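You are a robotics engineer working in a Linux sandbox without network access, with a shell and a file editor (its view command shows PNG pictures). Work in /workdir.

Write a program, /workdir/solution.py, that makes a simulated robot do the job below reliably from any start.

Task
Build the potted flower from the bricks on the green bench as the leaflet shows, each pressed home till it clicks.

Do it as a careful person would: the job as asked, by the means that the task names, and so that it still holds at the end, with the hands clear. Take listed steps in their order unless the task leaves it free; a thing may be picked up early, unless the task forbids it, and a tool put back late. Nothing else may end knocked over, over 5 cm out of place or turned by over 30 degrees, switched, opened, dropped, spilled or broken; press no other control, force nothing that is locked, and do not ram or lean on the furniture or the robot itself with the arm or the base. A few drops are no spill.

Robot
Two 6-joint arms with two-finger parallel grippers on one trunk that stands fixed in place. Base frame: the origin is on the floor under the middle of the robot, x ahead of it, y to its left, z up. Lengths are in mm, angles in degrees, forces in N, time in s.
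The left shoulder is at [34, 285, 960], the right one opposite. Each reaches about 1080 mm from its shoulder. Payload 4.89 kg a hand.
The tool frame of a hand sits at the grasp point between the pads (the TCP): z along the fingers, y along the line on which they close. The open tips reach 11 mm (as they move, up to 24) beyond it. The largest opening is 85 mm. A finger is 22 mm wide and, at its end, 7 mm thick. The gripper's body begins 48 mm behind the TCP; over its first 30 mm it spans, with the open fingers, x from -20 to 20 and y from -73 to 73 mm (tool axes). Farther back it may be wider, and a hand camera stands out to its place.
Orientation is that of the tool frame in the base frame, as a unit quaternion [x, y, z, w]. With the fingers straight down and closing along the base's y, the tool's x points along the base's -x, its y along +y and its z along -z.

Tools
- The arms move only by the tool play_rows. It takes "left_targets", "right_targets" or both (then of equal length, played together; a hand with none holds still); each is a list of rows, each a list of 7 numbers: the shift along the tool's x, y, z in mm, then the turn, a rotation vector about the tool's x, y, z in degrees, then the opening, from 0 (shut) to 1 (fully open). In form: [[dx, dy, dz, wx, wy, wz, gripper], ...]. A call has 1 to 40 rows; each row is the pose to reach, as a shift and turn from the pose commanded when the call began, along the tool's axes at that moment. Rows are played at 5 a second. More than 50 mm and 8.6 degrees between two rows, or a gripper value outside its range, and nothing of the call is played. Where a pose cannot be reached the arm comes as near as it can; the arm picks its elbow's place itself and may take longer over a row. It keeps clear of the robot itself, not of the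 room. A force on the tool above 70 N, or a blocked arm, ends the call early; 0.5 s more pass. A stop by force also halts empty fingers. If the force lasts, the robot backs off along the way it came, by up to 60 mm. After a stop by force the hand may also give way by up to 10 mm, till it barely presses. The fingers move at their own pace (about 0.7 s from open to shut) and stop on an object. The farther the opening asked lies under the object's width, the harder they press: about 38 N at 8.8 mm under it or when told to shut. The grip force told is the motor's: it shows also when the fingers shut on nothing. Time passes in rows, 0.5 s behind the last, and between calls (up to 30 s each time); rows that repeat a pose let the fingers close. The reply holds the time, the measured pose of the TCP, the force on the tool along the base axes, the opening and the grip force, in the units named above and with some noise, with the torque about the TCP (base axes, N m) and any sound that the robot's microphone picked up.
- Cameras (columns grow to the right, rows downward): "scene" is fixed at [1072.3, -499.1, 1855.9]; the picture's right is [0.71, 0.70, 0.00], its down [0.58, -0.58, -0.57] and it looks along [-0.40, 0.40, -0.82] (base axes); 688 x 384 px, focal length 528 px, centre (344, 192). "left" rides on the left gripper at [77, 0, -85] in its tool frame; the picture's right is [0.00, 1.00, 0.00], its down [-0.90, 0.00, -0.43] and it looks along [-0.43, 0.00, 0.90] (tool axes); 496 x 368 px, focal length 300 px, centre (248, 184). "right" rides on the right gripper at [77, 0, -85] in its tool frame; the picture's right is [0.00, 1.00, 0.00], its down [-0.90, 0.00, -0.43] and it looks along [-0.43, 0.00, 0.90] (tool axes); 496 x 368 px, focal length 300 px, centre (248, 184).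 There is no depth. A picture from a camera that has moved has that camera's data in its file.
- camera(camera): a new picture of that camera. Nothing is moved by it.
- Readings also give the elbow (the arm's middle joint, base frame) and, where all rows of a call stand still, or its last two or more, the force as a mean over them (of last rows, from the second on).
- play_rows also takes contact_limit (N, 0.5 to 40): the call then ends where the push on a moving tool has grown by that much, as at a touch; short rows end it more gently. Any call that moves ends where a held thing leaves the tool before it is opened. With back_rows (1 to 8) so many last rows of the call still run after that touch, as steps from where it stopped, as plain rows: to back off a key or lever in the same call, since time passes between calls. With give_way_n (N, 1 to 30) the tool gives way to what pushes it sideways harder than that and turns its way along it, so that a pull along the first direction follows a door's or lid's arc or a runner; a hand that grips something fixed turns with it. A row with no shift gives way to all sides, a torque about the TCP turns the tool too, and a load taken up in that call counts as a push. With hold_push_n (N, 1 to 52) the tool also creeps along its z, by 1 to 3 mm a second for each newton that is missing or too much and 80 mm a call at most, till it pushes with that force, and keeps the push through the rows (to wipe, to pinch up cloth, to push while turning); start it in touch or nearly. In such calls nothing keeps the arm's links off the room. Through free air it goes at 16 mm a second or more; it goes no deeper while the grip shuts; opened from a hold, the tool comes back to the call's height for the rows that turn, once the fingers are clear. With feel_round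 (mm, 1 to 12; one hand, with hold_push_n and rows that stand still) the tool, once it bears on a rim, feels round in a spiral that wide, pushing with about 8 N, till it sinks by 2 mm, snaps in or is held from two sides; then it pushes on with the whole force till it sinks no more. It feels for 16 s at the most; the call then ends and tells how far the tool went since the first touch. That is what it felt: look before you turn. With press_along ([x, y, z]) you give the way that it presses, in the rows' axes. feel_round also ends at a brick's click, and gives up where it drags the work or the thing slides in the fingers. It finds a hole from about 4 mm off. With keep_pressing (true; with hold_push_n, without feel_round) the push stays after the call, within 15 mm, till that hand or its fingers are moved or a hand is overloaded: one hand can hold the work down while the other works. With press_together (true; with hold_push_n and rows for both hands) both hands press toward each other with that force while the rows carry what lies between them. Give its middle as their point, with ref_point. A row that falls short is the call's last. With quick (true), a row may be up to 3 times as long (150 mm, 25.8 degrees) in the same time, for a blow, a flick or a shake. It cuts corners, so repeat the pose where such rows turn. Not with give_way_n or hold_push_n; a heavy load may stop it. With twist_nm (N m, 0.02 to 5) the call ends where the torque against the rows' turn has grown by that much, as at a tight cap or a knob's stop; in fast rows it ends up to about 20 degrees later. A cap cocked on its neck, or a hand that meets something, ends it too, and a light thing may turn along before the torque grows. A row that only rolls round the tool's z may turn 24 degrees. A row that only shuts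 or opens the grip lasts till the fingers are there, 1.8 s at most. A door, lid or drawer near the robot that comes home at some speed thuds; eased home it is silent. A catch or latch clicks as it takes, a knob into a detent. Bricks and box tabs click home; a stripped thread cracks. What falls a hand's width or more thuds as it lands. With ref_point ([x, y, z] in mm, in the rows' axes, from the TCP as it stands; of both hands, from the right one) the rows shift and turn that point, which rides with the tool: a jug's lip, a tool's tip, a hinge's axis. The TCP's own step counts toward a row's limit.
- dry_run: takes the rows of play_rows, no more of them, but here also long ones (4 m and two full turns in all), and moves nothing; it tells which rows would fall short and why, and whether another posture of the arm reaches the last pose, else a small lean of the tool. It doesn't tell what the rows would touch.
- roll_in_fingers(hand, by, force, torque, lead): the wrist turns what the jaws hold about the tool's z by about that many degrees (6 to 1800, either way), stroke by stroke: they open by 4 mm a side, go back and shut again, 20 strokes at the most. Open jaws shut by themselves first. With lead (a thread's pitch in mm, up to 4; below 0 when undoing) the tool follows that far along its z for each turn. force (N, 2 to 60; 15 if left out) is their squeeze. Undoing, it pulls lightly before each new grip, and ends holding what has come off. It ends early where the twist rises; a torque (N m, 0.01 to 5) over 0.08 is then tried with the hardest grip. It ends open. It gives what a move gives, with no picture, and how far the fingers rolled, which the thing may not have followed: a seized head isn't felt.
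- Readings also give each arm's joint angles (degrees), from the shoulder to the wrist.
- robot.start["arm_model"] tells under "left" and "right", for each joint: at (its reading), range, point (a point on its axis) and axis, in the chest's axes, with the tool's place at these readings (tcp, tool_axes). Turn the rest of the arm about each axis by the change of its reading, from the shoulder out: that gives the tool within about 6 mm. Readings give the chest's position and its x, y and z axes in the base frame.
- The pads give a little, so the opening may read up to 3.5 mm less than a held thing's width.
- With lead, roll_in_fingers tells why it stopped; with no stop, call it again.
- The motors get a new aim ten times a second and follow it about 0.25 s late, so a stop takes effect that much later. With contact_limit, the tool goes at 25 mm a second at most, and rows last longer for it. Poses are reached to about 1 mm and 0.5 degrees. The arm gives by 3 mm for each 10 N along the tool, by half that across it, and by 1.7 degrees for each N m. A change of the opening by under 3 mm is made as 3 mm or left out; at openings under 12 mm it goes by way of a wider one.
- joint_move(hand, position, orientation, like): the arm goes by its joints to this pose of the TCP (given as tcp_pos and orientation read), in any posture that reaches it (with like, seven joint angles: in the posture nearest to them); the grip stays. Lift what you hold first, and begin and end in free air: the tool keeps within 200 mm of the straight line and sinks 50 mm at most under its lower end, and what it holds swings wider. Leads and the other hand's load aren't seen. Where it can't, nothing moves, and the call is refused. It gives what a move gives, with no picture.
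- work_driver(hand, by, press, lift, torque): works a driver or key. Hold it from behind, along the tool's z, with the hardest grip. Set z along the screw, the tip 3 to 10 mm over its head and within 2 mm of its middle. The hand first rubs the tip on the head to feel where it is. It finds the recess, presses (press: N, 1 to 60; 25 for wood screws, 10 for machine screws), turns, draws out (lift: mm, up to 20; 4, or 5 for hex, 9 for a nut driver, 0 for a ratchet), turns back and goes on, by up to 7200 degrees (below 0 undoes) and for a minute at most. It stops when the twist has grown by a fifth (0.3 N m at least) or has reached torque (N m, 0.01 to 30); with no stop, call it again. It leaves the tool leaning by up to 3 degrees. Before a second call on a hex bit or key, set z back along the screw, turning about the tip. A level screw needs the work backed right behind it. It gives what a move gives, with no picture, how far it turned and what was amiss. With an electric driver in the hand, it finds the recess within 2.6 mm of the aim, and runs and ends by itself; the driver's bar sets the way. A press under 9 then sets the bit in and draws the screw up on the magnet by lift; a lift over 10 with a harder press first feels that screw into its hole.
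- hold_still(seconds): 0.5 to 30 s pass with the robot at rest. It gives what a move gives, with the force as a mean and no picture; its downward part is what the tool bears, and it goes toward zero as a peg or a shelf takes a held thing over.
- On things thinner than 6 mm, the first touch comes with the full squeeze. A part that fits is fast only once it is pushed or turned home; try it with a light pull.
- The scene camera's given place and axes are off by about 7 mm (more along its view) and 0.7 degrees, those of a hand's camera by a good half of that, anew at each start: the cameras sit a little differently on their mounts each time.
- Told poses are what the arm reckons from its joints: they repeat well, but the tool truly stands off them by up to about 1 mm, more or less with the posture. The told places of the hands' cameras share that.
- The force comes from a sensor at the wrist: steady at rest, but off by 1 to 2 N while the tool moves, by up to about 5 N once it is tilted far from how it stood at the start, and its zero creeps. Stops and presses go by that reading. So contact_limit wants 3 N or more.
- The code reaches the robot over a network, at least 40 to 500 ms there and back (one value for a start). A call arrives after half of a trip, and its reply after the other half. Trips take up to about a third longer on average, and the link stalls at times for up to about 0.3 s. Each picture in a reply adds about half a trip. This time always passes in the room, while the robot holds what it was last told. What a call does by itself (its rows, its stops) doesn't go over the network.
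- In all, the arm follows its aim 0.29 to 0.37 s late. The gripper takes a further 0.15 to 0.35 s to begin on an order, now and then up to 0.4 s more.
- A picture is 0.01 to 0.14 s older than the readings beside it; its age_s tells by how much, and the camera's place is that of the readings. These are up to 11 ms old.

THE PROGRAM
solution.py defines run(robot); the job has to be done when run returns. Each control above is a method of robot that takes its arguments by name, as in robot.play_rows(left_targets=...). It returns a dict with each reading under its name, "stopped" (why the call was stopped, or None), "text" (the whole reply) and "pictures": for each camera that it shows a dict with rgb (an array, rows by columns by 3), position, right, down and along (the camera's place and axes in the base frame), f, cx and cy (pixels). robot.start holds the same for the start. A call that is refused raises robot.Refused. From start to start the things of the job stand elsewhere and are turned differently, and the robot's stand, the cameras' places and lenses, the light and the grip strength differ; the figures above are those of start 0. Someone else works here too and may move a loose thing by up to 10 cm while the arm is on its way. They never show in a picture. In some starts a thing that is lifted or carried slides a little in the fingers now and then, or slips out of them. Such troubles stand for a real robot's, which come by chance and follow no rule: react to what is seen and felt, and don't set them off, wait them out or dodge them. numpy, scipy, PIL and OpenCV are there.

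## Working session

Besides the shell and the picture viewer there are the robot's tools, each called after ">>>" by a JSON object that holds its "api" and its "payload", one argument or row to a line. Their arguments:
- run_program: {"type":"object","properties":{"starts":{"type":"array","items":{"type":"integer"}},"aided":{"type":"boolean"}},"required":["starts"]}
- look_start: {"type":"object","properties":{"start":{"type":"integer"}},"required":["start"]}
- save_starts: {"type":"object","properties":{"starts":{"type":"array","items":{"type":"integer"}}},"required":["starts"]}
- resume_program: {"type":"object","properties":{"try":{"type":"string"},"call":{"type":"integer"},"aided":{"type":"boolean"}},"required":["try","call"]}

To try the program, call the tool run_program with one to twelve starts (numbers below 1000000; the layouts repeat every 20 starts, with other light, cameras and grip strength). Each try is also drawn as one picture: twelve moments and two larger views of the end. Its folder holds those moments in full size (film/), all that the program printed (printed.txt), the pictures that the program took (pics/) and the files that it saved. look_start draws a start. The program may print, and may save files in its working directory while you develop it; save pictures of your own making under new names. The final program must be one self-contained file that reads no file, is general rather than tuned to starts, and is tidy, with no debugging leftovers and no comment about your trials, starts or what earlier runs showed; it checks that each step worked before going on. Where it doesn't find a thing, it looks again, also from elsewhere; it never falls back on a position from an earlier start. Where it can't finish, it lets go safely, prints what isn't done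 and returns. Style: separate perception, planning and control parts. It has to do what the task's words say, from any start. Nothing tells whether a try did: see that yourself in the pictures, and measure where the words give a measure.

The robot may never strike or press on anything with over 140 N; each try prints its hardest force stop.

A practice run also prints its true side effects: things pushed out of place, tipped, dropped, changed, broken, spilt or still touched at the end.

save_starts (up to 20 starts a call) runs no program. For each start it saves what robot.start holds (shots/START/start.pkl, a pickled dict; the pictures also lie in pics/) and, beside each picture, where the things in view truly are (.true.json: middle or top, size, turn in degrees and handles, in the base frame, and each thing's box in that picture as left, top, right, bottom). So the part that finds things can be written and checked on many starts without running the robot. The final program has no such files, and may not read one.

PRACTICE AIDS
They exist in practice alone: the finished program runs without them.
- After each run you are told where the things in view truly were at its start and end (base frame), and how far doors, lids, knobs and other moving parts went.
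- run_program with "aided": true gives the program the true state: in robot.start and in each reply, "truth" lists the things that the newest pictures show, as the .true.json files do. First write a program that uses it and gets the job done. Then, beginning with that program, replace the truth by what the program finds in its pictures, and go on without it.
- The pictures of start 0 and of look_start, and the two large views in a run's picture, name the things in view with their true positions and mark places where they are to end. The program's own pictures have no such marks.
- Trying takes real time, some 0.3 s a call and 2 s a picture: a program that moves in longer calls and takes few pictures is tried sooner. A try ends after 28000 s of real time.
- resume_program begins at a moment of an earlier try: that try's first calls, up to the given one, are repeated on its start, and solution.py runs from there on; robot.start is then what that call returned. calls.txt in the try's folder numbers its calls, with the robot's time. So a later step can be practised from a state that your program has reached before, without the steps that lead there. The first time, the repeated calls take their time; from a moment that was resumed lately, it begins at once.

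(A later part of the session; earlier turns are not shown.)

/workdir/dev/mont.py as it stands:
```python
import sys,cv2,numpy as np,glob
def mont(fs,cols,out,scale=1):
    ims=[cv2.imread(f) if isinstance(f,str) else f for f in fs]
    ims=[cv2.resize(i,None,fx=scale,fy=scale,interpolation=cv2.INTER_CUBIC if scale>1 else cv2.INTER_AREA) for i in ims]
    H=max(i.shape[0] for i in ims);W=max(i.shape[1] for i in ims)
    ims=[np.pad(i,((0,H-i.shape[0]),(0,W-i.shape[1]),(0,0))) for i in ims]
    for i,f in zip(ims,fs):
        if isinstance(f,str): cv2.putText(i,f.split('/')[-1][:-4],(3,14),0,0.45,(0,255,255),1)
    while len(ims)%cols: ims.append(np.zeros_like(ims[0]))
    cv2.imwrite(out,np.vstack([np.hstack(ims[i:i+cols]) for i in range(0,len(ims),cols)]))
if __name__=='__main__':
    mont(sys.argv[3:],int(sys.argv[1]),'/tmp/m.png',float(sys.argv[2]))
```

```bash
cd /workdir; cat src/d_control.py; cat dev/wrap.py dev/make.sh dev/common.py
```

```text
# ======================================================================================================
# Control
# ======================================================================================================

TOUCH = 5.0
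PUSHES = (8, 13, 19, 25, 32, 40)


class Hand:
    """One arm. Every move is reckoned from the measured pose, so errors do not add up."""

    def __init__(self, robot, side):
        self.robot, self.side = robot, side
        self.reading = robot.start
        self.asked_opening = FULL_OPENING
        self.camera_fix = None
        self.clicks = 0

    @property
    def pose(self):
        tool = pose(self.reading[f"{self.side}_tcp_pos"])
        tool[:3, :3] = Rotation.from_quat(self.reading[f"{self.side}_orientation"]).as_matrix()
        return tool

    @property
    def opening(self):
        return self.reading[f"{self.side}_width"]

    def note(self, reply):
        self.reading = reply
        self.clicks += "click" in str(reply.get("heard", ""))
        return reply

    def view(self):
        return View(self.robot.camera(camera=self.side)["pictures"][self.side], self.camera_fix, self.opening)

    def as_seen_in(self, view, tool):
        """The pose to ask for so that the tool stands as planned against the things in a view just taken."""
        return self.pose @ inverse(view.tool) @ tool

    def play(self, tools, opening=None, **options):
        """Plays one row for each pose; tells why the call was stopped, or None."""
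        if opening is not None:
            self.asked_opening = float(np.clip(opening, 0, FULL_OPENING))
        steps = inverse(self.pose) @ np.array(tools)
        turns = Rotation.from_matrix(steps[:, :3, :3]).as_rotvec(degrees=True)
        rows = np.c_[steps[:, :3, 3], turns, np.full(len(steps), self.asked_opening / FULL_OPENING)].round(4)
        try:
            return self.note(self.robot.play_rows(**{f"{self.side}_targets": rows.tolist()}, **options))["stopped"]
        except self.robot.Refused as refusal:
            raise Trouble(f"a move was refused: {refusal}") from refusal

    def follow(self, tools, opening=None, within=3.0):
        """Goes through free air and comes to rest at the last pose."""
        goal, tools = tools[-1], list(tools)
        for _ in range(2):
            while tools:
                count = next((i for i, tool in enumerate(tools) if i == 38 or turn_between(self.pose, tool) > 160),
                             len(tools))
                leg, tools = tools[:count], tools[count:]
                stopped = self.play(leg + [leg[-1]] * 2, opening)
                if stopped:
                    raise Trouble(f"the {self.side} arm was stopped: {stopped}")
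            if distance(self.pose, goal) <= within and turn_between(self.pose, goal) < 1:
                return
            tools = glide(self.side, self.pose, goal)
        if distance(self.pose, goal) > 6 or turn_between(self.pose, goal) > 3:
            raise Trouble(f"the {self.side} arm fell short of its goal")

    def move(self, goal, opening=None, within=3.0):
        self.follow(glide(self.side, self.pose, goal, 25.0), opening, within)

    def rise(self, height):
        self.move(shifted(self.pose, (0, 0, height)))

    def feel(self, goal, limit=TOUCH):
        """Goes slowly toward the goal; tells whether a touch ended the move."""
        return bool(self.play(glide(self.side, self.pose, goal, 3.0), contact_limit=limit))

    def set_fingers(self, opening):
        self.play([self.pose] * 3, opening)

    def push(self, force):
        self.play([self.pose] * 6, hold_push_n=force)

    def press_home(self, seat_height, entry):
        """Pushes harder and harder till it clicks, then eases off; gives up on a part that rests above `entry`."""
        clicks = self.clicks
        for force in PUSHES:
            self.push(force)
            left = self.pose[2, 3] - seat_height
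            if self.clicks > clicks or left < -2.5 or (left > entry and force > PUSHES[0]):
                break
        self.push(1)
        return self.clicks > clicks

    def rest(self, seconds):
        self.note(self.robot.hold_still(seconds=seconds))

# ---- development logger (not part of the final program)
import pickle as _pickle
_run=run
CALLS=[]
class _Proxy:
    def __init__(s,r): s._r=r; s.start=r.start; s.Refused=r.Refused
    def __getattr__(s,n):
        f=getattr(s._r,n)
        def g(**kw):
            try: r=f(**kw)
            except Exception as e:
                CALLS.append((n,kw,{'refused':str(e)})); raise
            CALLS.append((n,kw,r)); return r
        return g
def run(robot):
    try: _run(_Proxy(robot))
    finally: _pickle.dump(dict(start=robot.start,calls=CALLS),open('calls.pkl','wb'))
#!/bin/bash
cd /workdir; cat src/a_model.py src/b_see.py src/b_see2.py src/b_see3.py src/c_plan.py src/d_control.py src/e_job.py "$@" > solution.py; python3 -c "import ast;ast.parse(open('solution.py').read())"; wc -l solution.py
import pickle,json,sys,time,os
for _f in ('a_model','b_see','b_see2','b_see3','c_plan','d_control','e_job'):
    exec(compile(open(f'/workdir/src/{_f}.py').read(),f'/workdir/src/{_f}.py','exec'))
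from mont import mont
np.set_printoptions(suppress=True,precision=2,linewidth=200)
NAMES={'blue base plate':BASE,'orange two-by-four brick':POT,'black two-by-four building plate':SOIL,'green two-by-two brick':STEM,'green two-by-six building plate':LEAVES,'red two-by-four brick':LONG_PETAL,'red two-by-two brick':SHORT_PETAL,'yellow two-by-two brick':HEART,'white two-by-two building tile':CAP}
def parts_of(truth): return [Part(NAMES[t['name']],level_pose(*t['centre'][:2],t['foot_top_z'][0],t['yaw'])) for t in truth if t['name'] in NAMES]
PAL=np.uint8([(255,0,255),(150,190,160),(128,128,128),(255,255,255),(0,0,0),(0,0,220),(0,128,255),(0,230,230),(0,120,0),(220,60,0)])
def lab(v):
    im=PAL[v.labels].copy(); im[~v.open_field]//=2; return im
def draw(v,groups,k=2,others=()):
    im=cv2.resize(np.uint8(v.rgb[...,::-1]),None,fx=k,fy=k,interpolation=cv2.INTER_CUBIC)
    for g in groups:
        p,_,_=visible_edges(v,g,[o for o in others if o not in g]); u=v.project(p); u=u[v.look_up(v.open_field,u)]
        for x,y in (u*k).astype(int): im[y:y+1,x:x+1]=(255,255,0)
    return im
```

```bash
cd /workdir; cat src/e_job.py
```

```text
# ======================================================================================================
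# The job
# ======================================================================================================

ABOVE_LEAFLET = 340.0
HOVER = STUD_HEIGHT + 1.6
NUDGES = [(0, 0), (0, 0), (0.9, 0), (-0.9, 0), (0, 0.9), (0, -0.9)]
MOST_TROUBLES, MOST_ROUNDS = 10, 30


class Job:
    def __init__(self, robot):
        self.robot = robot
        self.top = Worktop()
        self.hands = {side: Hand(robot, side) for side in ARM_FOOT}
        self.hand = self.hands[BUILDER]
        self.held, self.held_width = None, 0.0
        self.views = []

    # Moving and looking

    def route(self, goal, opening=None):
        widest = max(self.hand.opening, opening or 0)
        return Room(self.top).route(self.hand.side, self.hand.pose, goal, widest, self.held)

    def travel(self, goal, opening=None):
        way = self.route(goal, opening)
        if way is None:
            raise Trouble("there is no clear way to the next place")
        self.hand.follow(way, opening)

    def switch_to(self, side):
        if side != self.hand.side:
            self.travel(parking_pose(self.hand.side))
            self.hand = self.hands[side]

    def look(self):
        view, in_view = self.hand.view(), []
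        if self.held:
            found = held_pose(view, self.held)
            self.held = self.held if found is None else Part(self.held.kind, found)
            self.held_is_seen = found is not None
            in_view = moved([self.held], view.tool)
        self.top.take_in(view, in_view)
        if self.views is not None:
            self.views.append(view)
        return view

    def overview(self):
        return View(self.robot.camera(camera="scene")["pictures"]["scene"])

    def search(self, is_found, lowest=0.0):
        """Looks from one place after another till the test holds; tells whether it came to hold."""
        visited = []
        for count in range(14):
            if is_found():
                return True
            self.switch_to(BUILDER)
            if count in (4, 9):
                self.travel(parking_pose(BUILDER))
                self.top.take_overview(self.overview())
            opening = None if self.held else FULL_OPENING
            goal = next((tool for tool in vantages(self.top, self.hand.pose, visited, lowest)
                         if Room(self.top).gap(BUILDER, [tool], FULL_OPENING)[0] > 15 and self.route(tool, opening)), None)
            if goal is None:
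                break
            self.travel(goal, opening)
            visited.append(goal)
            self.look()
        return is_found()

    # Getting ready

    def prepare(self):
        top = self.top
        for hand in self.hands.values():
            parked = parking_pose(hand.side)
            hand.rise(max(0.0, parked[2, 3] - 80 - hand.pose[2, 3]))
            hand.follow(glide(hand.side, hand.pose, parked), FULL_OPENING)
        overview = self.overview()
        self.views.append(overview)
        top.note_bench(overview)
        if not self.search(lambda: self.place_leaflet(0.5 if len(self.views) < 5 else 0.25), top.height + ABOVE_LEAFLET):
            print("The leaflet is nowhere in sight.")
        top.take_overview(overview)
        for attempt in range(4):
            try:
                if self.search(lambda: top.base is not None) and self.calibrate_camera():
                    break
            except Trouble as trouble:
                print(f"While getting ready: {trouble}")
                self.hand.rise(LOOK_HEIGHT)
            top.base = None
            top.looked[:] = 0
        else:
            raise Trouble("the base plate could not be seen well enough")
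        top.loose, top.looked[:] = [], 0
        self.views[1:] = [View(view.picture, self.hand.camera_fix, view.opening) for view in self.views[1:]]
        for view in self.views[1:]:
            top.take_in(view)
        self.search(lambda: not top.missing())
        if self.place_leaflet(0.25) and max(leaflet_share(view, top.leaflet) for view in self.views[1:]) > 0.15:
            top.leaflet_margin = np.array([20.0, 7.0, 10.0])
        self.views = None
        orient_base(top)

    def place_leaflet(self, least_share):
        leaflet, share = find_leaflet(self.views, self.top.height)
        if share > least_share:
            self.top.leaflet = leaflet
        return share > least_share

    def calibrate_camera(self):
        """Feels the bench's height, then learns from close views of the base plate how the camera sits."""
        top, hand, views = self.top, self.hand, []
        for tool in calibration_poses(top):
            if self.route(tool, FULL_OPENING):
                self.travel(tool, FULL_OPENING)
                views.append(self.look())
        if not top.plant_is_fresh:
            return False
        self.feel_bench()
        hand.camera_fix = calibrate(views, top.base)
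        return hand.camera_fix is not None

    def feel_bench(self):
        top, hand = self.top, self.hand
        for spot in free_spots(top, 40, top.base[:3, 3])[:200]:
            tool = tool_pose(spot + (0, 0, tip_reach(0)), facing_yaw(BUILDER, spot))
            above = shifted(tool, (0, 0, LOOK_HEIGHT))
            if Room(top).gap_from_above(BUILDER, [tool], 0)[0] > 15 and self.route(above):
                self.travel(above, 0)
                if not hand.feel(shifted(tool, (0, 0, -LIFT))):
                    raise Trouble("the fingers did not meet the bench")
                top.set_height(hand.pose[2, 3] - tip_reach(hand.opening))
                hand.rise(LOOK_HEIGHT)
                return
        raise Trouble("there is no bare spot to feel the bench on")

    # Handling parts

    def pick(self, grasp):
        """Takes a part off the bench, after a last look at it from close by."""
        self.switch_to(grasp.side)
        hand = self.hand
        self.travel(shifted(grasp.tool, (0, 0, LOOK_HEIGHT)), grasp.opening)
        view = self.look()
        planned, grasp = grasp, regrasp(self.top, grasp)
        if grasp is None:
            self.top.doubt(planned.part)
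            raise Trouble(f"the {planned.part.kind} is not where it was")
        tool = hand.as_seen_in(view, grasp.tool)
        lengthening = (tip_reach(grasp.width) - tip_reach(hand.opening)) * -tool[2, 2]
        hand.move(shifted(tool, (0, 0, 24)), within=0.8)
        if fingertip_height(grasp.tool, grasp.width) < self.top.height + 2:
            expected = tool[2, 3] - lengthening - TIP_CLEARANCE
            if not hand.feel(shifted(tool, (0, 0, -7 - lengthening))) or abs(hand.pose[2, 3] - expected) > 3.5:
                self.top.doubt(grasp.part)
                raise Trouble(f"the fingers did not reach the bench beside the {grasp.part.kind}")
            hand.move(shifted(tool, (0, 0, hand.pose[2, 3] - expected)), within=0.4)
        elif hand.feel(tool):
            self.top.doubt(grasp.part)
            raise Trouble(f"a finger met something on the way down to the {grasp.part.kind}")
        hand.set_fingers(0)
        if abs(hand.opening - grasp.width + 1) > 3:
            hand.set_fingers(grasp.opening)
            self.top.doubt(grasp.part)
            raise Trouble(f"the fingers did not close on the {grasp.part.kind}")
        self.held, self.held_width = as_held(grasp), grasp.width
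        self.top.loose.remove(grasp.part)
        hand.rise(LIFT)

    def let_go(self):
        self.hand.set_fingers(self.held_width + OPENING_SPARE)
        self.held = None

    def set_down(self, tool):
        """Sets the held part down on the bench with the tool about at this pose."""
        hand = self.hand
        self.travel(shifted(tool, (0, 0, LIFT)))
        hand.feel(shifted(tool, (0, 0, -4)))
        part = moved([self.held], hand.pose)[0]
        self.let_go()
        self.top.hint(part.middle, 80)
        if part.upright:
            self.top.loose.append(put_down(part, self.top.height))
        hand.rise(LOOK_HEIGHT)
        self.look()

    def put_aside(self):
        hand, held = self.hand, self.held
        tilt = np.degrees(np.arctan2(held.pose[0, 2], -held.pose[2, 2]))
        tilt = tilt if abs(tilt) < 50 else wrap(tilt, 90)
        near = np.append(hand.pose[:2, 3], self.top.height)
        tool = next((tool for tool in islice(landings(self.top, hand.side, held, self.held_width, tilt, near), 60)
                     if self.route(shifted(tool, (0, 0, LIFT)))), None)
        if tool is None:
            raise Trouble(f"there is no place to put the {held.kind} down")
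        self.set_down(tool)

    def aim(self):
        """Brings the held part over its slot and looks; gives the tool's pose with the part pressed home."""
        top, hand = self.top, self.hand
        for _ in range(5):
            options = seatings(top, top.built, self.held, self.held_width)
            if not options:
                raise Trouble(f"the {self.held.kind} cannot be set in as it is held")
            turn, tool, _ = min(options, key=lambda option: awkwardness(*option[1:])
                                + turn_between(hand.pose, option[1]) / 150)
            self.travel(shifted(tool, (0, 0, LIFT)))
            view = self.look()
            if not self.held_is_seen or not is_held_square(self.held):
                raise Trouble(f"the {self.held.kind} has slid in the fingers")
            if top.plant_is_fresh:
                seated = seat_pose(view, top, moved([self.held], view.tool)) @ turn @ inverse(self.held.pose)
                if distance(seated, tool) < 6 and turn_between(seated, tool) < 4:
                    return hand.as_seen_in(view, seated)
            elif not self.search(lambda: top.plant_is_fresh):
                break
        raise Trouble("the plant cannot be made out")

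    def lower_onto_studs(self, seated):
        """Comes down beside any neighbour, closes up to it and goes on till the part rests on or over the studs."""
        hand, aside = self.hand, neighbour_clearance(self.top)
        if aside.any():
            hand.move(shifted(seated, aside + (0, 0, self.held.kind.top + 2)))
            if hand.feel(shifted(seated, aside + (0, 0, HOVER))):
                raise Trouble("the part met something over its slot")
        else:
            hand.move(shifted(seated, (0, 0, HOVER + 8)))
            if hand.feel(shifted(seated, (0, 0, HOVER))):
                raise Trouble("the part met something over its slot")
        hand.move(shifted(seated, (0, 0, HOVER)), within=0.25)
        if not hand.feel(shifted(seated, (0, 0, -2)), 4):
            raise Trouble("the part met no studs")

    def press_with_fingertips(self, seated):
        """For a part that slides between the pads before it clicks: lets go of it and presses on its top."""
        hand, kind = self.hand, self.held.kind
        on_top = shifted(seated, carry(seated @ self.held.pose, (0, 0, kind.top + tip_reach(0))) - seated[:3, 3])
        self.let_go()
        hand.move(shifted(on_top, (0, 0, 14)))
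        hand.set_fingers(0)
        if hand.feel(shifted(on_top, (0, 0, -2))):
            hand.press_home(on_top[2, 3], HOVER)
        return hand.pose[2, 3] - on_top[2, 3] < 1.2

    def set_in(self):
        """Presses the held part home in the next slot."""
        top, hand, kind = self.top, self.hand, self.held.kind
        for attempt, nudge in enumerate(NUDGES):
            seated = self.aim() @ pose((*nudge, 0))
            entry = STUD_HEIGHT - 0.35 + 0.15 * attempt
            clicks = hand.clicks
            self.lower_onto_studs(seated)
            first = hand.pose[2, 3] - seated[2, 3]
            if hand.clicks > clicks or hand.press_home(seated[2, 3], entry):
                print(f"   try {attempt} first {first:.1f} end {(hand.pose - seated)[:3, 3].round(1)} held {self.held.pose[:3, 3].round(1)}")
                self.let_go()
                break
            print(f"   try {attempt} first {first:.1f} end {(hand.pose - seated)[:3, 3].round(1)} FAILED")
            if hand.pose[2, 3] - seated[2, 3] < entry:
                if not self.press_with_fingertips(seated):
                    raise Trouble(f"the {kind} does not go home")
                break
            hand.rise(LIFT - STUD_HEIGHT)
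        else:
            raise Trouble(f"the {kind} does not find the studs")
        top.built += 1
        hand.move(shifted(seated, (0, 0, LOOK_HEIGHT)))
        view = self.look()
        match = judge(view, top.plant[-1:], top.plant[:-1])
        print(f"Step {SLOTS[top.built - 1].step}: the {kind} is pressed home. {top.plant_is_fresh} {match.edges:.2f} {match.colour:.2f}")

    # The order of work

    def advance(self, may_tidy):
        """Does the next useful thing: looks for parts, brings an awkward one to hand, or sets one in."""
        top, kind = self.top, SLOTS[self.top.built].kind
        if kind in top.missing() or may_tidy:
            self.search(lambda: not top.missing())
        candidates = [part for part in top.loose if part.kind == kind]
        options = [option for part in candidates if (option := direct_grasp(top, part, top.built, Room(top, part)))]
        awkward = [part for part in top.loose if may_tidy and not is_handy(top, part, part)]
        for part in awkward + ([] if options else candidates):
            plan = plan_transfer(top, part)
            if plan:
                print(f"Moving the {part.kind} to where it is easier to take. {plan[0].side} {plan[0].style} {part.middle.round()} {plan[1][:3, 3].round()}")
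                self.pick(plan[0])
                self.set_down(plan[1])
                return
        if not options:
            raise Trouble(f"no {kind} can be taken")
        self.pick(min(options, key=lambda option: option[0])[1])
        self.set_in()

    def recover(self):
        """Leaves the hand empty and in free air."""
        hand = self.hand
        hand.rest(1.0)
        if self.held and hand.opening < self.held_width - 5:
            print(f"The {self.held.kind} has slipped out of the fingers. {hand.pose[:3, 3].round()}")
            self.top.hint(hand.pose[:3, 3], 150)
            self.held = None
        if Room(self.top).gap(hand.side, [hand.pose], hand.opening, self.held)[0] < 20 or hand.pose[2, 3] < self.top.height + 60:
            hand.rise(LIFT)
        if self.held:
            self.put_aside()

    def build(self):
        top = self.top
        self.prepare()
        while top.built < len(SLOTS):
            built, troubles = top.built, 0
            for count in range(MOST_ROUNDS):
                try:
                    if troubles and self.needs_recovery:
                        self.recover()
                    self.needs_recovery = False
                    self.advance(may_tidy=troubles < MOST_TROUBLES / 2 and count < MOST_ROUNDS / 2)
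                except Trouble as trouble:
                    print(f"Trying again: {trouble}.")
                    troubles += 1
                    self.needs_recovery = True
                if top.built != built or troubles == MOST_TROUBLES:
                    break
            if top.built == built:
                raise Trouble(f"the {SLOTS[built].kind} of step {SLOTS[built].step} could not be set in")

    def withdraw(self):
        for step in (self.recover, lambda: self.travel(parking_pose(self.hand.side))):
            try:
                step()
            except Trouble as trouble:
                print(f"While withdrawing: {trouble}.")


def run(robot):
    job = Job(robot)
    try:
        job.build()
        print("The potted flower is built.")
    except Trouble as trouble:
        left = ", ".join(f"{slot.kind} (step {slot.step})" for slot in SLOTS[job.top.built:])
        print(f"Not finished: {trouble}. Still to be set in: {left}.")
    job.withdraw()
```

```bash
cd /workdir; cat src/b_see.py
```

```text
# ======================================================================================================
# Perception
# ======================================================================================================

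LABELS = {name: number for number, name in
          enumerate(("other", "bench", "grey", "white", "black", "red", "orange", "yellow", "green", "blue"))}
BENCH_COLOUR = np.float32([120, 150, 128])
STUD_TRUST, EDGE_ERROR = 0.5, 1.5
FINE_REACHES = (4, 3, 2, 1.5, 1.2, 1.2)
ON_BENCH, ANY_HEIGHT = (10, 10, 0.3, 0.05, 0.05, 10), (10, 10, 8, 0.5, 0.5, 10)


def sample(image, pixels):
    """The image, interpolated at an array (rows x columns x 2) of pixel places."""
    return cv2.remap(image, np.float32(pixels - 0.5), None, cv2.INTER_LINEAR, borderMode=cv2.BORDER_REPLICATE)


class View:
    """One picture with its camera. `fix` is how the camera truly sits against its told place, if that is known."""

    def __init__(self, picture, fix=None, opening=None):
        self.told = pose(picture["position"])
        self.told[:3, :3] = Rotation.from_matrix(np.c_[picture["right"], picture["down"], picture["along"]]).as_matrix()
        self.picture, self.opening = picture, opening
        self.fix, self.spread, self.doubt = (np.eye(4), ANY_HEIGHT, 6.0) if fix is None else (fix, ON_BENCH, 1.5)
        self.focal, self.centre = picture["f"], np.array([picture["cx"], picture["cy"]])
        self.rgb = np.float32(picture["rgb"])
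        self.size = np.array(self.rgb.shape[1::-1])

    @property
    def camera(self):
        return self.told @ self.fix

    @property
    def tool(self):
        return self.told @ inverse(CAMERA_MOUNT)

    def pinhole(self, local):
        return self.focal * local[..., :2] / np.maximum(local[..., 2:], 1.0) + self.centre

    def project(self, points):
        return self.pinhole(carry(inverse(self.camera), points))

    def scale_at(self, point):
        """Pixels for each millimetre."""
        return self.focal / max(carry(inverse(self.camera), point)[2], 1.0)

    def on_level(self, pixels, height):
        """Where the rays through these pixels meet a level plane."""
        flat = (np.asarray(pixels, float) - self.centre) / self.focal
        rays = np.concatenate([flat, np.ones_like(flat[..., :1])], -1) @ self.camera[:3, :3].T
        return self.camera[:3, 3] + rays * ((self.camera[2, 3] - height) / np.maximum(-rays[..., 2:], 1e-3))

    def look_up(self, image, pixels):
        at = np.clip(pixels, 0, self.size - 1).astype(np.int32)
        return image[at[..., 1], at[..., 0]]

    def cover(self, solids):
        """A mask of where convex solids show, each given by its corners."""
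        mask = np.zeros(self.rgb.shape[:2], np.uint8)
        for corners in solids:
            if carry(inverse(self.camera), corners)[:, 2].max() > 10:
                hull = cv2.convexHull(np.int32(np.clip(self.project(corners) - 0.5, -1e4, 1e4) * 8))
                cv2.fillConvexPoly(mask, hull, 1, shift=3)
        return mask > 0

    def silhouette(self, parts):
        return self.cover(carry(part.pose, solid) for part in parts for solid in solid_model(part.kind))

    @cached_property
    def open_field(self):
        """A mask of the pixels that are neither on the border nor behind the hand's own fingers."""
        mask = np.zeros(self.rgb.shape[:2], np.uint8)
        mask[3:-3, 3:-3] = 1
        if self.opening is not None:
            balls = np.vstack(hand_balls(round(self.opening)))
            local = carry(inverse(CAMERA_MOUNT @ self.fix), balls[:, :3])
            for middle, radius in zip(local, balls[:, 3]):
                if middle[2] > 2 * radius:
                    spot = tuple(int(value) for value in self.pinhole(middle))
                    cv2.circle(mask, spot, int(self.focal * (1.25 * radius + self.doubt) / middle[2]), 0, -1)
        return mask > 0

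    @cached_property
    def smooth(self):
        return cv2.GaussianBlur(self.rgb, (0, 0), 0.7)

    @cached_property
    def labels(self):
        """A colour name for each pixel, judged against the bench round it to cancel light and colour cast."""
        image = cv2.GaussianBlur(self.rgb, (0, 0), 1.0)
        hue, saturation, value = cv2.split(cv2.cvtColor(image / 255, cv2.COLOR_RGB2HSV))
        bench = (hue > 70) & (hue < 190) & (saturation > 0.08) & (saturation < 0.42) & (value > 0.2)
        usual = np.median(image[bench], 0) if bench.sum() > 500 else BENCH_COLOUR
        for _ in range(2):
            weighted = np.dstack([image, np.ones_like(hue)]) * bench[..., None]
            local = cv2.GaussianBlur(cv2.resize(weighted, None, fx=0.125, fy=0.125, interpolation=cv2.INTER_AREA),
                                     (0, 0), 4)
            local = cv2.resize((local[..., :3] + 0.02 * usual) / (local[..., 3:] + 0.02), tuple(self.size))
            hue, saturation, value = cv2.split(cv2.cvtColor(image / local * BENCH_COLOUR / 150, cv2.COLOR_RGB2HSV))
            bench = (hue > 95) & (hue < 175) & (saturation > 0.115) & (saturation < 0.36) & (value > 0.4)
        hue = (hue + 40) % 360 - 40
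        pale = saturation < 0.115
        tests = {"bench": bench,
                 "white": (saturation < 0.2) & (value > 1.15),
                 "black": ((saturation < 0.38) & (value < 0.45)) | (pale & (value < 0.7)),
                 "grey": pale,
                 "red": (hue < 11) & (saturation > 0.2),
                 "orange": (hue < 34) & (saturation > 0.25),
                 "yellow": (hue > 34) & (hue < 65) & (saturation > 0.3),
                 "green": (hue > 105) & (hue < 165) & (saturation > 0.36),
                 "blue": (hue > 200) & (hue < 255)}
        return np.select(list(tests.values()), [LABELS[name] for name in tests]).astype(np.uint8)

    def shows(self, *colours):
        return np.isin(self.labels, [LABELS[colour] for colour in colours]) & self.open_field

    @cached_property
    def slopes(self):
        return [cv2.Sobel(self.smooth, cv2.CV_32F, 1 - axis, axis, scale=0.125) for axis in (0, 1)]

    @cached_property
    def noise(self):
        """The colour slope (levels for each pixel) that grain alone makes."""
        return max(0.8, float(np.median(np.linalg.norm(self.slopes[0][::3, ::3], axis=2))))

    @cached_property
    def grain(self):
        """Edge directions as complex numbers of doubled angle: size 1 on a clear edge, 0 on plain ground."""
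        x, y = self.slopes
        xx, yy, xy = (cv2.GaussianBlur((a * b).sum(2), (0, 0), 0.8) for a, b in ((x, x), (y, y), (x, y)))
        return np.complex64((xx - yy + 2j * xy) / (xx + yy + (4 * self.noise) ** 2) * self.open_field)


@lru_cache(maxsize=None)
def solid_model(kind):
    """The corners of a part's body and of each of its studs."""
    angles = np.arange(8) * np.pi / 4
    stud = np.array([(STUD_RADIUS * np.cos(a), STUD_RADIUS * np.sin(a), z)
                     for a in angles for z in (kind.height, kind.top)])
    return [(CORNERS + (0, 0, 1)) * kind.size / 2] + [stud + (x, y, 0) for x, y in kind.studs]


@lru_cache(maxsize=None)
def edge_model(kind):
    """Points on a part's edges, each as five rows: place, direction, the two faces' normals, the faces' widths."""
    rows, size, axes = [], kind.size - (2 * BEVEL, 2 * BEVEL, 0), np.eye(3)
    for along, first, second in ((0, 1, 2), (1, 0, 2), (2, 0, 1)):
        for a, b in ((-1, -1), (-1, 1), (1, -1), (1, 1)):
            corner = (a * axes[first] + b * axes[second] + axes[2]) * size / 2
            for t in np.linspace(-1, 1, int(size[along] / 2.2)) * (size[along] / 2 - 1.5):
                rows.append((corner + t * axes[along], axes[along], a * axes[first], b * axes[second],
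                             (size[second], size[first], 0)))
    for x, y in kind.studs:
        for radius, phase in ((STUD_RADIUS, 0.0), (STUD_BORE, 0.5)):
            for angle in (np.arange(10) + phase) * np.pi / 5:
                c, s = np.cos(angle), np.sin(angle)
                rows.append(((x + radius * c, y + radius * s, kind.top), (-s, c, 0), axes[2], axes[2], (99, 99, 1)))
    return np.array(rows, float)


def hidden_by(part, eye, points):
    """Which of the points the part's body or studs hide from the eye."""
    to_part = inverse(part.pose)
    start = carry(to_part, points)
    way = carry(to_part, eye) - start
    way[np.abs(way) < 1e-9] = 1e-9
    half = part.kind.size / 2 - (BEVEL, BEVEL, 0) - 0.05
    low, high = ((0, 0, part.kind.height / 2) + np.array([-half, half])[:, None] - start) / way
    enter, leave = np.minimum(low, high).max(1), np.maximum(low, high).min(1)
    hidden = (enter < leave) & (leave > 0)
    if part.kind.studded:
        for level in part.kind.height + STUD_HEIGHT * np.array([0.0, 0.33, 0.66, 0.98]):
            t = (level - start[:, 2]) / way[:, 2]
            spot = start[:, :2] + t[:, None] * way[:, :2]
            hidden |= ((t > -1e-6) & (np.abs(spot) < half[:2]).all(1)
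                       & (np.linalg.norm(spot % PITCH - PITCH / 2, axis=1) < STUD_RADIUS + 0.3))
    return hidden


def unhidden(view, points, parts):
    eye = view.camera[:3, 3]
    seen = np.ones(len(points), bool)
    for part in parts:
        seen[seen] = ~hidden_by(part, eye, points[seen])
    return seen


def visible_edges(view, parts, others=()):
    """The edge points of the parts that face the camera unhidden: places, directions, whether on a stud."""
    eye, found = view.camera[:3, 3], []
    for part in parts:
        model = edge_model(part.kind)
        sight = carry(inverse(part.pose), eye) - model[:, 0]
        facing = np.einsum("nkj,nj->nk", model[:, 2:4], sight) / np.sum(sight ** 2, 1, keepdims=True)
        breadth = facing * model[:, 4, :2] * view.focal
        model = model[(breadth.max(1) > 0) & ((breadth.min(1) <= 0) | (breadth.min(1) > 3))]
        found.append(np.c_[carry(part.pose, model[:, 0]), model[:, 1] @ part.pose[:3, :3].T, model[:, 4, 2]])
    found = np.vstack(found)
    found = found[unhidden(view, found[:, :3], [*parts, *others])]
    return found[:, :3], found[:, 3:6], found[:, 6] > 0


def visible_faces(view, parts, others=()):
    """Points spread over the parts' unhidden faces, with the colour label that each should show."""
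    eye, points, labels = view.camera[:3, 3], [], []
    for part in parts:
        half = part.kind.size / 2
        ticks = [np.linspace(-1, 1, max(1, round(h / 4))) * (h - 4) if h > 5 else np.zeros(1) for h in half]
        for axis in range(3):
            side = np.sign((carry(inverse(part.pose), eye) - (0, 0, half[2]))[axis])
            if axis == 2 or half[2] > 5:
                grid = np.meshgrid(*[[side * half[i]] if i == axis else ticks[i] for i in range(3)])
                face = np.stack(grid, -1).reshape(-1, 3) + (0, 0, half[2] + 0.1 * (axis == 2))
                points.append(carry(part.pose, face))
                labels.append(np.full(len(face), LABELS[part.kind.colour]))
    points, labels = np.vstack(points), np.concatenate(labels)
    seen = unhidden(view, points, [*parts, *others])
    return points[seen], labels[seen]


def image_normals(view, points, directions):
    pixels = view.project(points)
    along = view.project(points + 0.1 * directions) - pixels
    along /= np.maximum(np.linalg.norm(along, axis=1, keepdims=True), 1e-9)
    return pixels, along[:, ::-1] * (1, -1)


def nearest_edges(view, pixels, normals, reach):
    """Along each normal: the offset of the most likely picture edge, and how clear it is (0 to 1)."""
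    steps = np.arange(-np.ceil(reach + 1), np.ceil(reach + 1) + 0.1, 0.5)
    line = pixels[:, None] + steps[None, :, None] * normals[:, None]
    along = (normals[:, ::-1] * (1, -1))[:, None]
    profile = sum(sample(view.smooth, line + aside * along) for aside in (-0.8, 0, 0.8)) / 3
    slope = np.linalg.norm(profile[:, 2:] - profile[:, :-2], axis=2)
    before, at, after = slope[:, :-2], slope[:, 1:-1], slope[:, 2:]
    peak = (at >= before) & (at > after)
    offsets = steps[2:-2] + 0.25 * (before - after) / np.minimum(before - 2 * at + after, -1e-6)
    merit = peak * np.sqrt(at) * np.exp(-np.minimum((offsets / reach) ** 2, 50))
    best = (np.arange(len(pixels)), merit.argmax(1))
    clear = at[best] ** 2 / (at[best] ** 2 + (5 * view.noise) ** 2)
    return np.where(peak[best], offsets[best], 0), clear * peak[best]


def align(sights, spread, reaches=FINE_REACHES):
    """Finds the numbers that lay model edges on picture edges.

    `sights(numbers)` lists (view, camera pose, parts, the pose to carry them by, things in front of them);
    `spread` is how far each number is expected to stray from zero.
    """
    spread, numbers = np.array(spread, float), np.zeros(len(spread))
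    for reach in reaches:
        matches = []
        for view, camera, parts, frame, others in sights(numbers):
            undo = view.camera @ inverse(camera) @ frame
            points, directions, on_stud = visible_edges(view, [Part(p.kind, undo @ p.pose) for p in parts], others)
            pixels, normals = image_normals(view, points, directions)
            keep = view.look_up(view.open_field, pixels) & (~on_stud | (reach <= 4))
            if keep.sum() < 12:
                return None
            pixels, normals = pixels[keep], normals[keep]
            offsets, clear = nearest_edges(view, pixels, normals, reach)
            matches.append((carry(inverse(undo), points[keep]), normals, np.sum(pixels * normals, 1) + offsets,
                            clear * np.where(on_stud[keep], STUD_TRUST, 1.0)))

        def misses(trial):
            return np.concatenate([np.sum(view.pinhole(carry(inverse(camera) @ frame, points)) * normals, 1) - aim
                                   for (view, camera, _, frame, _), (points, normals, aim, _)
                                   in zip(sights(trial), matches)])

        trust, miss = np.concatenate([match[3] for match in matches]), misses(numbers)
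        slopes = np.stack([misses(numbers + 0.01 * unit) - miss for unit in np.eye(len(spread))], 1) / 0.01
        step = np.zeros(len(spread))
        for _ in range(4):
            weights = trust / (1 + ((miss + slopes @ step) / (0.4 * reach)) ** 2) ** 2 / EDGE_ERROR ** 2
            step = -np.linalg.solve(slopes.T @ (weights[:, None] * slopes) + np.diag(spread ** -2.0),
                                    slopes.T @ (weights * miss) + numbers / spread ** 2)
        numbers = numbers + step
    return numbers


def settle(view, parts, frame, spread, others=(), pivot=None, reaches=FINE_REACHES):
    """Refines the pose of a rigid group; it may shift along and turn about the pivot's axes within `spread`."""
    pivot = pose(frame[:3, 3]) if pivot is None else pivot
    rest = inverse(pivot) @ frame

    def placed(numbers):
        return pivot @ pose(numbers[:3], numbers[3:]) @ rest

    numbers = align(lambda trial: [(view, view.camera, parts, placed(trial), others)], spread, reaches)
    return frame if numbers is None else placed(numbers)


Match = namedtuple("Match", "edges colour seen")


def judge(view, parts, others=()):
    """How well the picture bears the parts out: the share of edges, of colour, and of the parts that is in view."""
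    points, directions, on_stud = visible_edges(view, parts, others)
    pixels, normals = image_normals(view, points, directions)
    keep = view.look_up(view.open_field, pixels)
    faces, labels = visible_faces(view, parts, others)
    spots = view.project(faces)
    shown = view.look_up(view.open_field, spots)
    if keep.sum() < 12 or not shown.any():
        return Match(0.0, 0.0, 0.0)
    offsets, clear = nearest_edges(view, pixels[keep], normals[keep], 2.0)
    agree = (view.look_up(view.grain, pixels[keep]) * np.conj(normals[keep] @ (1, 1j)) ** 2).real > 0
    support = np.sqrt(clear) * agree * (np.abs(offsets) < 1.2)
    edges = np.mean([support[group].mean() for group in (on_stud[keep], ~on_stud[keep]) if group.sum() > 5])
    return Match(edges, np.mean(view.look_up(view.labels, spots[shown]) == labels[shown]), keep.mean())


def thinned(array, count):
    return array[np.linspace(0, len(array) - 1, min(len(array), count)).astype(int)]


def sweep(view, parts, frames, shifts, others=()):
    """Tries each pose at each shift in the picture; gives the one that fits best, shifted level."""
    best_score, best = -1.0, frames[0]
    for frame in frames:
        placed = moved(parts, frame)
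        points, directions, on_stud = visible_edges(view, placed, others)
        faces, labels = visible_faces(view, placed, others)
        if len(points) < 12 or not len(faces):
            continue
        spots = view.project(thinned(faces, 30))
        score = 0.5 * (view.look_up(view.labels, spots + shifts[:, None]) == thinned(labels, 30)).mean(1)
        likely = np.argsort(-score, kind="stable")[:500]
        score = score[likely]
        for group, share in ((on_stud, 0.4), (~on_stud, 0.6 if on_stud.any() else 1.0)):
            if group.any():
                pixels, normals = image_normals(view, thinned(points[group], 70), thinned(directions[group], 70))
                grain = view.look_up(view.grain, pixels + shifts[likely, None])
                score += share * (grain @ np.complex64(np.conj(normals @ (1, 1j)) ** 2)).real / len(pixels)
        if score.max() > best_score:
            middle = points.mean(0)
            way = view.on_level(view.project(middle) + shifts[likely[score.argmax()]], middle[2]) - middle
            best_score, best = score.max(), shifted(frame, way)
    return best


def shift_grid(radius, step):
    ticks = np.arange(-int(radius / step), int(radius / step) + 1) * step
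    grid = np.stack(np.meshgrid(ticks, ticks), -1).reshape(-1, 2)
    return np.float32(grid[np.linalg.norm(grid, axis=1) <= radius + 1e-6])


def turned(frame, angles):
    """The pose turned about the upright through its own origin, once for each angle."""
    return [level_pose(*frame[:3, 3], angle) @ pose(-frame[:3, 3]) @ frame for angle in angles]


def find_near(view, parts, frame, radius, angles, others=(), spread=ON_BENCH):
    """The pose of a rigid group that lies within the radius of a guess, turned by one of the angles."""
    scale = view.scale_at(frame[:3, 3])
    step = max(1.5, 1.2 * scale)
    frame = sweep(view, parts, turned(frame, angles), shift_grid(radius * scale, step), others)
    frame = sweep(view, parts, turned(frame, (-4, -2, 0, 2, 4)), shift_grid(3 * step, step / 2), others)
    loose_height = spread[2] > 2
    return settle(view, parts, frame, spread, others, reaches=(7, 5, 5) * loose_height + FINE_REACHES)
```

```bash
cd /workdir; cat src/b_see2.py src/b_see3.py
```

```text
@lru_cache(maxsize=None)
def leaflet_probes():
    """Points in the leaflet's frame, with what each earns if it shows paper and if it shows bench."""
    half, lean = LEAFLET_WIDTH / 2, pose(turn=(-LEAFLET_LEAN, 0, 0))
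    across, up = np.linspace(25 - half, half - 25, 12), np.linspace(25, LEAFLET_HEIGHT - 25, 7)
    rows = [(*carry(lean, (x, 0, z)), 0.5, -0.5) for x in across[::2] for z in up[1::2]]
    for gap in (4, 10, 22):
        rows += [(*carry(lean, (x, 0, gap)), 1, -1) for x in across]
        rows += [(x, -gap, 0, -1, 1) for x in across]
        for side in (-1, 1):
            rows += [(*carry(lean, (side * (half - gap), 0, z)), 1, -1) for z in up]
            rows += [(*carry(lean, (side * (half + gap), 0, z)), -0.5, 0.3) for z in up]
    return np.array(rows, np.float32)


def leaflet_scores(view, trials, bench):
    """How well each trial (x, y, yaw of the leaflet's lower edge) parts paper from bench, up to 1."""
    probes = leaflet_probes()
    foot, turn = trials[:, :2] @ (1, 1j), np.exp(1j * np.radians(trials[:, 2]))
    flat = foot[:, None] + turn[:, None] * (probes[:, :2] @ (1, 1j))
    pixels = view.project(np.stack([flat.real, flat.imag, np.broadcast_to(probes[:, 2] + bench, flat.shape)], -1))
    earned = (view.look_up(view.shows("white", "grey"), pixels) @ probes[:, 3]
              + view.look_up(view.shows("bench"), pixels) @ probes[:, 4])
    eye = (view.camera[:2, 3] @ (1, 1j) - foot) / turn
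    height, lean = view.camera[2, 3] - bench, np.radians(LEAFLET_LEAN)
    facing = (height * np.sin(lean) - eye.imag * np.cos(lean)) / np.hypot(np.abs(eye), height)
    return earned * np.clip(facing / 0.35, 0, 1) / np.maximum(probes[:, 3:].max(1), 0).sum()


def leaflet_share(view, leaflet):
    return leaflet_scores(view, np.array([[*leaflet[:2, 3], heading(leaflet[:3, 0])]]), leaflet[2, 3])[0]


def find_leaflet(views, bench):
    """The leaflet's pose and the largest share of its outline that one view bears out."""
    def scores(trials):
        return sum(leaflet_scores(view, trials, bench) * (0.5 if view.opening is None else 1) for view in views)

    seeds = []
    for view in views:
        paper = cv2.morphologyEx(np.uint8(view.shows("white", "grey")), cv2.MORPH_OPEN, np.ones((3, 3), np.uint8))
        border = (cv2.dilate(paper, np.ones((9, 9), np.uint8)) > 0) & view.shows("bench")
        seeds.append(view.on_level(np.argwhere(border)[:, ::-1], bench)[:, :2])
    seeds = np.unique(np.round(np.vstack(seeds) / 20), axis=0) * 20
    seeds = seeds[np.linalg.norm(seeds, axis=1) < 1500]
    if not len(seeds):
        return None, 0.0
    batches = [np.c_[seeds, np.full(len(seeds), yaw)] for yaw in range(0, 360, 6)]
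    best = np.vstack(batches)[np.concatenate([scores(batch) for batch in batches]).argmax()]
    for shift, turn in ((12, 2.0), (5, 1.0), (2, 0.4)):
        ticks = np.arange(-4, 5)
        trials = best + np.stack(np.meshgrid(ticks * shift, ticks * shift, ticks * turn), -1).reshape(-1, 3)
        best = trials[scores(trials).argmax()]
    leaflet = level_pose(*best[:2], bench, best[2])
    return leaflet, max(leaflet_share(view, leaflet) for view in views)


UPRIGHT, UPSIDE_DOWN, ON_SIDE, ON_END = (0, 0, 0), (180, 0, 0), (90, 0, 0), (0, 90, 0)
Fit = namedtuple("Fit", "part edges filled covered seen")


def grown(mask, pixels):
    return cv2.dilate(np.uint8(mask), cv2.getStructuringElement(cv2.MORPH_ELLIPSE, (2 * pixels + 1,) * 2)) > 0


def colour_mask(view, colour):
    mask = view.shows(colour, "grey") if colour in ("black", "white") else view.shows(colour)
    mask = cv2.morphologyEx(np.uint8(mask), cv2.MORPH_OPEN, np.ones((3, 3), np.uint8))
    return cv2.morphologyEx(mask, cv2.MORPH_CLOSE, np.ones((5, 5), np.uint8)) > 0


def blobs(view, mask, level, least=250, most=16000):
    """The mask's patches of a likely size (in square mm) that lie beside some bench, and where they are."""
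    count, numbers, stats, middles = cv2.connectedComponentsWithStats(np.uint8(mask))
    for number in range(1, count):
        spot = view.on_level(middles[number], level)
        if stats[number, 4] > 40 and least < stats[number, 4] / view.scale_at(spot) ** 2 < most:
            blob = numbers == number
            rim = grown(blob, 7) & ~grown(blob, 3) & view.open_field
            if rim.any() and view.shows("bench")[rim].mean() > 0.2:
                yield blob, spot


def blob_frame(view, blob, level):
    """The middle and the diagonal of the smallest rectangle round a blob, seen as lying at that level."""
    middle, sides, _ = cv2.minAreaRect(np.float32(view.on_level(np.argwhere(blob)[:, ::-1] + 0.5, level)[:, :2]))
    return middle, np.hypot(*sides)


def weigh(view, part, mask, free, others):
    """How far a part's edges and silhouette agree with the picture and with the mask of its colour."""
    match, shape = judge(view, [part], others), view.silhouette([part])
    near = grown(shape, int(6 * view.scale_at(part.middle)) + 2)
    common, shown = (shape & mask).sum(), (shape & free).sum()
    return Fit(part, match.edges, common / max(shown, 1), common / max((near & mask).sum(), 1),
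               min(match.seen, shown / max(shape.sum(), 1)))


def merit(fit):
    return 1.5 * fit.edges + fit.filled + fit.covered


def fit_blob(view, blob, free, kind, turn, bench, others):
    """The best way for a part to lie in a blob after a turn from upright."""
    middle, diagonal = blob_frame(view, blob, resting(kind, turn, (0, 0, bench), 0).middle[2])
    guess = resting(kind, turn, (*middle, bench), 0)
    is_whole = not (grown(blob, 3) & ~free).any()
    radius = np.clip((diagonal - np.hypot(*kind.size[:2])) / 2, 7 if is_whole else kind.size[0] / 2, 50)
    angles = np.arange(0, 360 if turn in (ON_SIDE, ON_END) else kind.symmetry, 7.5)
    pivot = pose(guess.middle)
    group = moved([guess], inverse(pivot))
    part = moved(group, find_near(view, group, pivot, radius, angles, others, view.spread))[0]
    return weigh(view, part, blob, free, others)


def put_down(part, bench):
    """The part set exactly on the bench."""
    return Part(part.kind, shifted(part.pose, (0, 0, bench - corners_of(part.box)[:, 2].min())))


def parts_in_blob(view, blob, free, colour, bench, others):
    """The parts that explain a blob: upright if that fits well, else in whichever way fits best."""
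    found, kinds = [], [kind for kind in KINDS if kind.colour == colour]
    while blob.sum() > 60 and len(found) < 4:
        best = max((fit_blob(view, blob, free, kind, UPRIGHT, bench, others) for kind in kinds), key=merit)
        if best.seen > 0.8 and merit(best) < 2.9:
            fallen = max((fit_blob(view, blob, free, kind, turn, bench, others) for kind in kinds
                          for turn in (UPSIDE_DOWN, ON_SIDE, ON_END) if turn == UPSIDE_DOWN or kind.height == BRICK
                          if turn != ON_END or kind.long > kind.wide), key=merit)
            best = fallen if merit(fallen) > merit(best) + 0.35 else best
        taken = grown(view.silhouette([best.part]), 2)
        could_be_other = not best.part.upright or best.part.kind.long < max(kind.long for kind in kinds)
        if (best.seen < 0.7 or best.edges < 0.6 or best.filled < 0.65 or best.covered < 0.78 or merit(best) < 2.65
                or could_be_other and free[grown(taken, 2)].mean() < 0.97):
            break
        found.append(put_down(best.part, bench))
        blob = cv2.morphologyEx(np.uint8(blob & ~taken), cv2.MORPH_OPEN, np.ones((5, 5), np.uint8)) > 0
    return found


def held_pose(view, held):
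    """Where the part truly sits between the fingers (tool frame), or None if it does not show there."""
    group, expected = [Part(held.kind, np.eye(4))], view.tool @ held.pose
    pivot = view.tool @ pose(held.middle)
    fits = [settle(view, group, expected, (3, 1, 0.4, 0.3, 0.4, 0.5), pivot=pivot),
            settle(view, group, expected, (5, 1, 4, 0.5, 6, 0.7), pivot=pivot, reaches=(7, 5) + FINE_REACHES)]
    scores = [judge(view, moved(group, fit)).edges for fit in fits]
    if max(scores) < 0.75:
        trials = [pivot @ pose((x, 0, z), (0, pitch, 0)) @ inverse(pivot) @ expected for x in range(-18, 19, 3)
                  for z in range(-3, 13, 3) for pitch in range(-30, 31, 6)]
        rough = sweep(view, group, trials, shift_grid(3, 1.5))
        fits.append(settle(view, group, rough, (5, 1, 4, 0.5, 6, 0.7), pivot=pivot))
        scores.append(judge(view, moved(group, fits[-1])).edges)
    has_slid = np.linalg.norm(fits[1][:3, 3] - fits[0][:3, 3]) > 1.2 or turn_between(*fits[:2]) > 1.2
    scores[0] += 0.0 if has_slid else 0.05
    return inverse(view.tool) @ fits[np.argmax(scores)] if max(scores) > 0.6 else None


def seat_pose(view, top, held):
    """Where the next part belongs, fitted with most weight on the studs right under it."""
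    seat, model = top.base @ SLOTS[top.built].place, assembly(np.eye(4), top.built)
    frame = settle(view, model, top.base, (1, 1, 0.4, 0.3, 0.3, 1), held, pose(seat[:3, 3]), FINE_REACHES[2:])
    seat = frame @ SLOTS[top.built].place
    return level_pose(*seat[:3, 3], heading(seat[:3, 0]))


def calibrate(views, base):
    """How the camera truly sits against its told place, from close views of the bare base plate; None if unsure."""
    plate = [Part(BASE, np.eye(4))]
    fits = [(view, find_near(view, plate, base, 18, range(-6, 7, 3), spread=ANY_HEIGHT)) for view in views]
    fits = [(view, fit) for view, fit in fits if judge(view, moved(plate, fit)).edges > 0.65]
    if len(fits) < 3:
        return None
    corners, spread = corners_of(plate[0].box), np.array([4, 4, 4, 0.4, 0.4, 0.4, 20, 20, 20])

    def sights(numbers):
        frame = base @ level_pose(*numbers[6:8], 0, numbers[8])
        return [(view, view.told @ pose(numbers[:3], numbers[3:6]), plate, frame, ()) for view, _ in fits]

    def misses(numbers):
        return np.concatenate([view.pinhole(carry(inverse(camera) @ frame, corners)) - view.project(carry(fit, corners))
                               for (view, camera, _, frame, _), (_, fit) in zip(sights(numbers), fits)]).ravel()

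    rough = least_squares(lambda numbers: np.append(misses(numbers), numbers / spread), np.zeros(9)).x
    if np.sqrt(np.mean(misses(rough) ** 2)) > 1.2:
        return None
    numbers = rough + align(lambda change: sights(rough + change), spread, FINE_REACHES[2:])
    return pose(numbers[:3], numbers[3:6])


CELL = 15.0
CELLS = np.stack(np.meshgrid(np.arange(0, 1230, CELL), np.arange(-1230, 1230, CELL), indexing="ij"), -1)


def well_seen(cameras, points):
    """For each hand camera and point: whether a part there would show whole and large enough."""
    local = np.einsum("nmi,nij->nmj", points - cameras[:, None, :3, 3], cameras[:, :3, :3])
    depth = np.maximum(local[..., 2], 1.0)
    return ((depth < 480) & (np.abs(local[..., 0]) + 40 < 0.78 * depth)
            & (local[..., 1] - 40 > -0.58 * depth) & (local[..., 1] + 20 < 0.16 * depth))


class Worktop:
    """What the pictures so far tell about the bench and the things on it."""

    def __init__(self):
        self.height = USUAL_BENCH_HEIGHT
        self.leaflet, self.leaflet_margin = None, 30.0
        self.base, self.built = None, 0
        self.loose = []
        self.fresh, self.plant_is_fresh = [], False
        self.bare, self.hinted = np.zeros((2, *CELLS.shape[:2]), bool)
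        self.looked = np.zeros(CELLS.shape[:2])

    @property
    def cells(self):
        return np.dstack([CELLS, np.full(CELLS.shape[:2], self.height)])

    @property
    def plant(self):
        return [] if self.base is None else assembly(self.base, self.built)

    @property
    def fixtures(self):
        return [] if self.leaflet is None else leaflet_boxes(self.leaflet, self.leaflet_margin)

    @property
    def interest(self):
        """How much each cell is worth looking at."""
        return (0.02 + grown(self.bare, 4) + 40 * self.hinted) * 0.1 ** self.looked

    def missing(self):
        """The kinds of which fewer lie in sight than the rest of the flower needs."""
        needed, known = [slot.kind for slot in SLOTS[self.built:]], [part.kind for part in self.loose]
        return [kind for kind in KINDS if needed.count(kind) > known.count(kind)]

    def hint(self, spot, radius, afresh=True):
        near = np.linalg.norm(CELLS - spot[:2], axis=2) < radius
        self.hinted |= near
        if afresh:
            self.looked[near] = 0

    def doubt(self, part):
        """Forgets a part that was not as expected, so that it is looked for afresh."""
        self.loose = [other for other in self.loose if other is not part]
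        self.hint(part.middle, 130)

    def set_height(self, height):
        lift = pose((0, 0, height - self.height))
        self.height, self.base, self.loose = height, lift @ self.base, moved(self.loose, lift)

    def unexplained(self, view, parts):
        """A mask of the picture without the leaflet and these parts."""
        known = view.cover(corners_of(box) for box in self.fixtures[:1]) | grown(view.silhouette(parts), 2)
        return view.open_field & ~known

    def note_bench(self, view):
        bench = cv2.morphologyEx(np.uint8(view.shows("bench")), cv2.MORPH_CLOSE, np.ones((5, 5), np.uint8))
        count, numbers, stats, _ = cv2.connectedComponentsWithStats(bench)
        if count > 1:
            largest = (numbers == 1 + stats[1:, 4].argmax()) & view.open_field
            self.bare |= view.look_up(largest, view.project(self.cells))

    def take_overview(self, view):
        """From the fixed camera: where the bench lies, and where something of a wanted colour shows."""
        self.note_bench(view)
        free = self.unexplained(view, self.plant + self.loose)
        for colour in {kind.colour for kind in self.missing() + [BASE]}:
            for _, spot in blobs(view, colour_mask(view, colour) & free, self.height + 10, least=400):
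                self.hint(spot, 20)

    def take_in(self, view, held=()):
        """From a hand's camera: brings the plant and the loose parts up to date."""
        self.note_bench(view)
        self.follow_plant(view, list(held))
        self.follow_loose(view, self.plant + list(held))
        in_sight = view.look_up(self.unexplained(view, self.plant + list(held)), view.project(self.cells))
        self.looked += in_sight & well_seen(view.camera[None], self.cells.reshape(-1, 3)).reshape(in_sight.shape)

    def follow_plant(self, view, held):
        model, found = assembly(np.eye(4), self.built), None

        def fit(guess, radius, angles):
            frame = find_near(view, model, guess, radius, angles, held, view.spread)
            match = judge(view, moved(model, frame), held)
            return frame if match.edges > 0.65 and match.colour > 0.5 and match.seen > 0.5 else None

        expected = 0.0 if self.base is None else float(judge(view, self.plant, held).seen)
        if expected > 0.5:
            found = fit(self.base, 6, (0,))
        if found is None:
            yaw = 0 if self.base is None else heading(self.base[:3, 0])
            blue = colour_mask(view, BASE.colour) & self.unexplained(view, held + self.plant * (expected <= 0.5))
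            for blob, _ in blobs(view, blue, self.height + PLATE, least=900):
                guess = level_pose(*blob_frame(view, blob, self.height + PLATE)[0], self.height, yaw)
                if found is None:
                    found = fit(find_near(view, model, guess, 40, range(-42, 43, 6), held, view.spread), 8, (-3, 0, 3))
        self.plant_is_fresh = found is not None
        if found is not None:
            self.base = level_pose(*found[:2, 3], self.height, heading(found[:3, 0]))
        elif expected > 0.5:
            self.hint(self.base[:3, 3], 150, afresh=False)

    def follow_loose(self, view, others):
        free = self.unexplained(view, others)
        masks = {kind.colour: colour_mask(view, kind.colour) & free for kind in KINDS}
        fresh, out_of_sight, doubtful = [], [], []
        for part in self.loose:
            fit = weigh(view, part, masks[part.kind.colour], free, others)
            if fit.seen < 0.5:
                out_of_sight.append(part)
                continue
            frame = find_near(view, [Part(part.kind, np.eye(4))], part.pose, 4, (0,), others, view.spread)
            fit = weigh(view, Part(part.kind, frame), masks[part.kind.colour], free, others)
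            if fit.edges > 0.68 and fit.covered > 0.88 and merit(fit) > 2.6:
                fresh.append(put_down(fit.part, self.height))
            else:
                doubtful.append(part)
        free &= ~grown(view.silhouette(fresh), 2)
        for colour, mask in masks.items():
            for blob, spot in blobs(view, mask & free, self.height + 10):
                found = parts_in_blob(view, blob, free, colour, self.height, others)
                fresh += [part for part in found if not any(clash(part, other) for other in fresh + others)]
                if not found and colour in [kind.colour for kind in self.missing()]:
                    self.hint(spot, 20, afresh=False)
        gone = [part for part in doubtful if view.shows("bench")[view.silhouette([part]) & view.open_field].mean() > 0.6]
        for part in gone:
            self.hint(part.middle, 130)
        self.fresh = fresh
        self.loose = fresh + [part for part in out_of_sight + doubtful
                              if part not in gone and not any(clash(part, other) for other in fresh)]


def clash(first, second):
    """Whether two parts would have to stand in each other."""
    def inside(part, other):
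        frame, half = other.box
        core = carry(part.box[0], np.vstack([CORNERS, np.zeros(3)]) * np.maximum(part.box[1] - 6, 0))
        return (np.abs(carry(inverse(frame), core)) < half).all(1).any()

    return inside(first, second) or inside(second, first)
```

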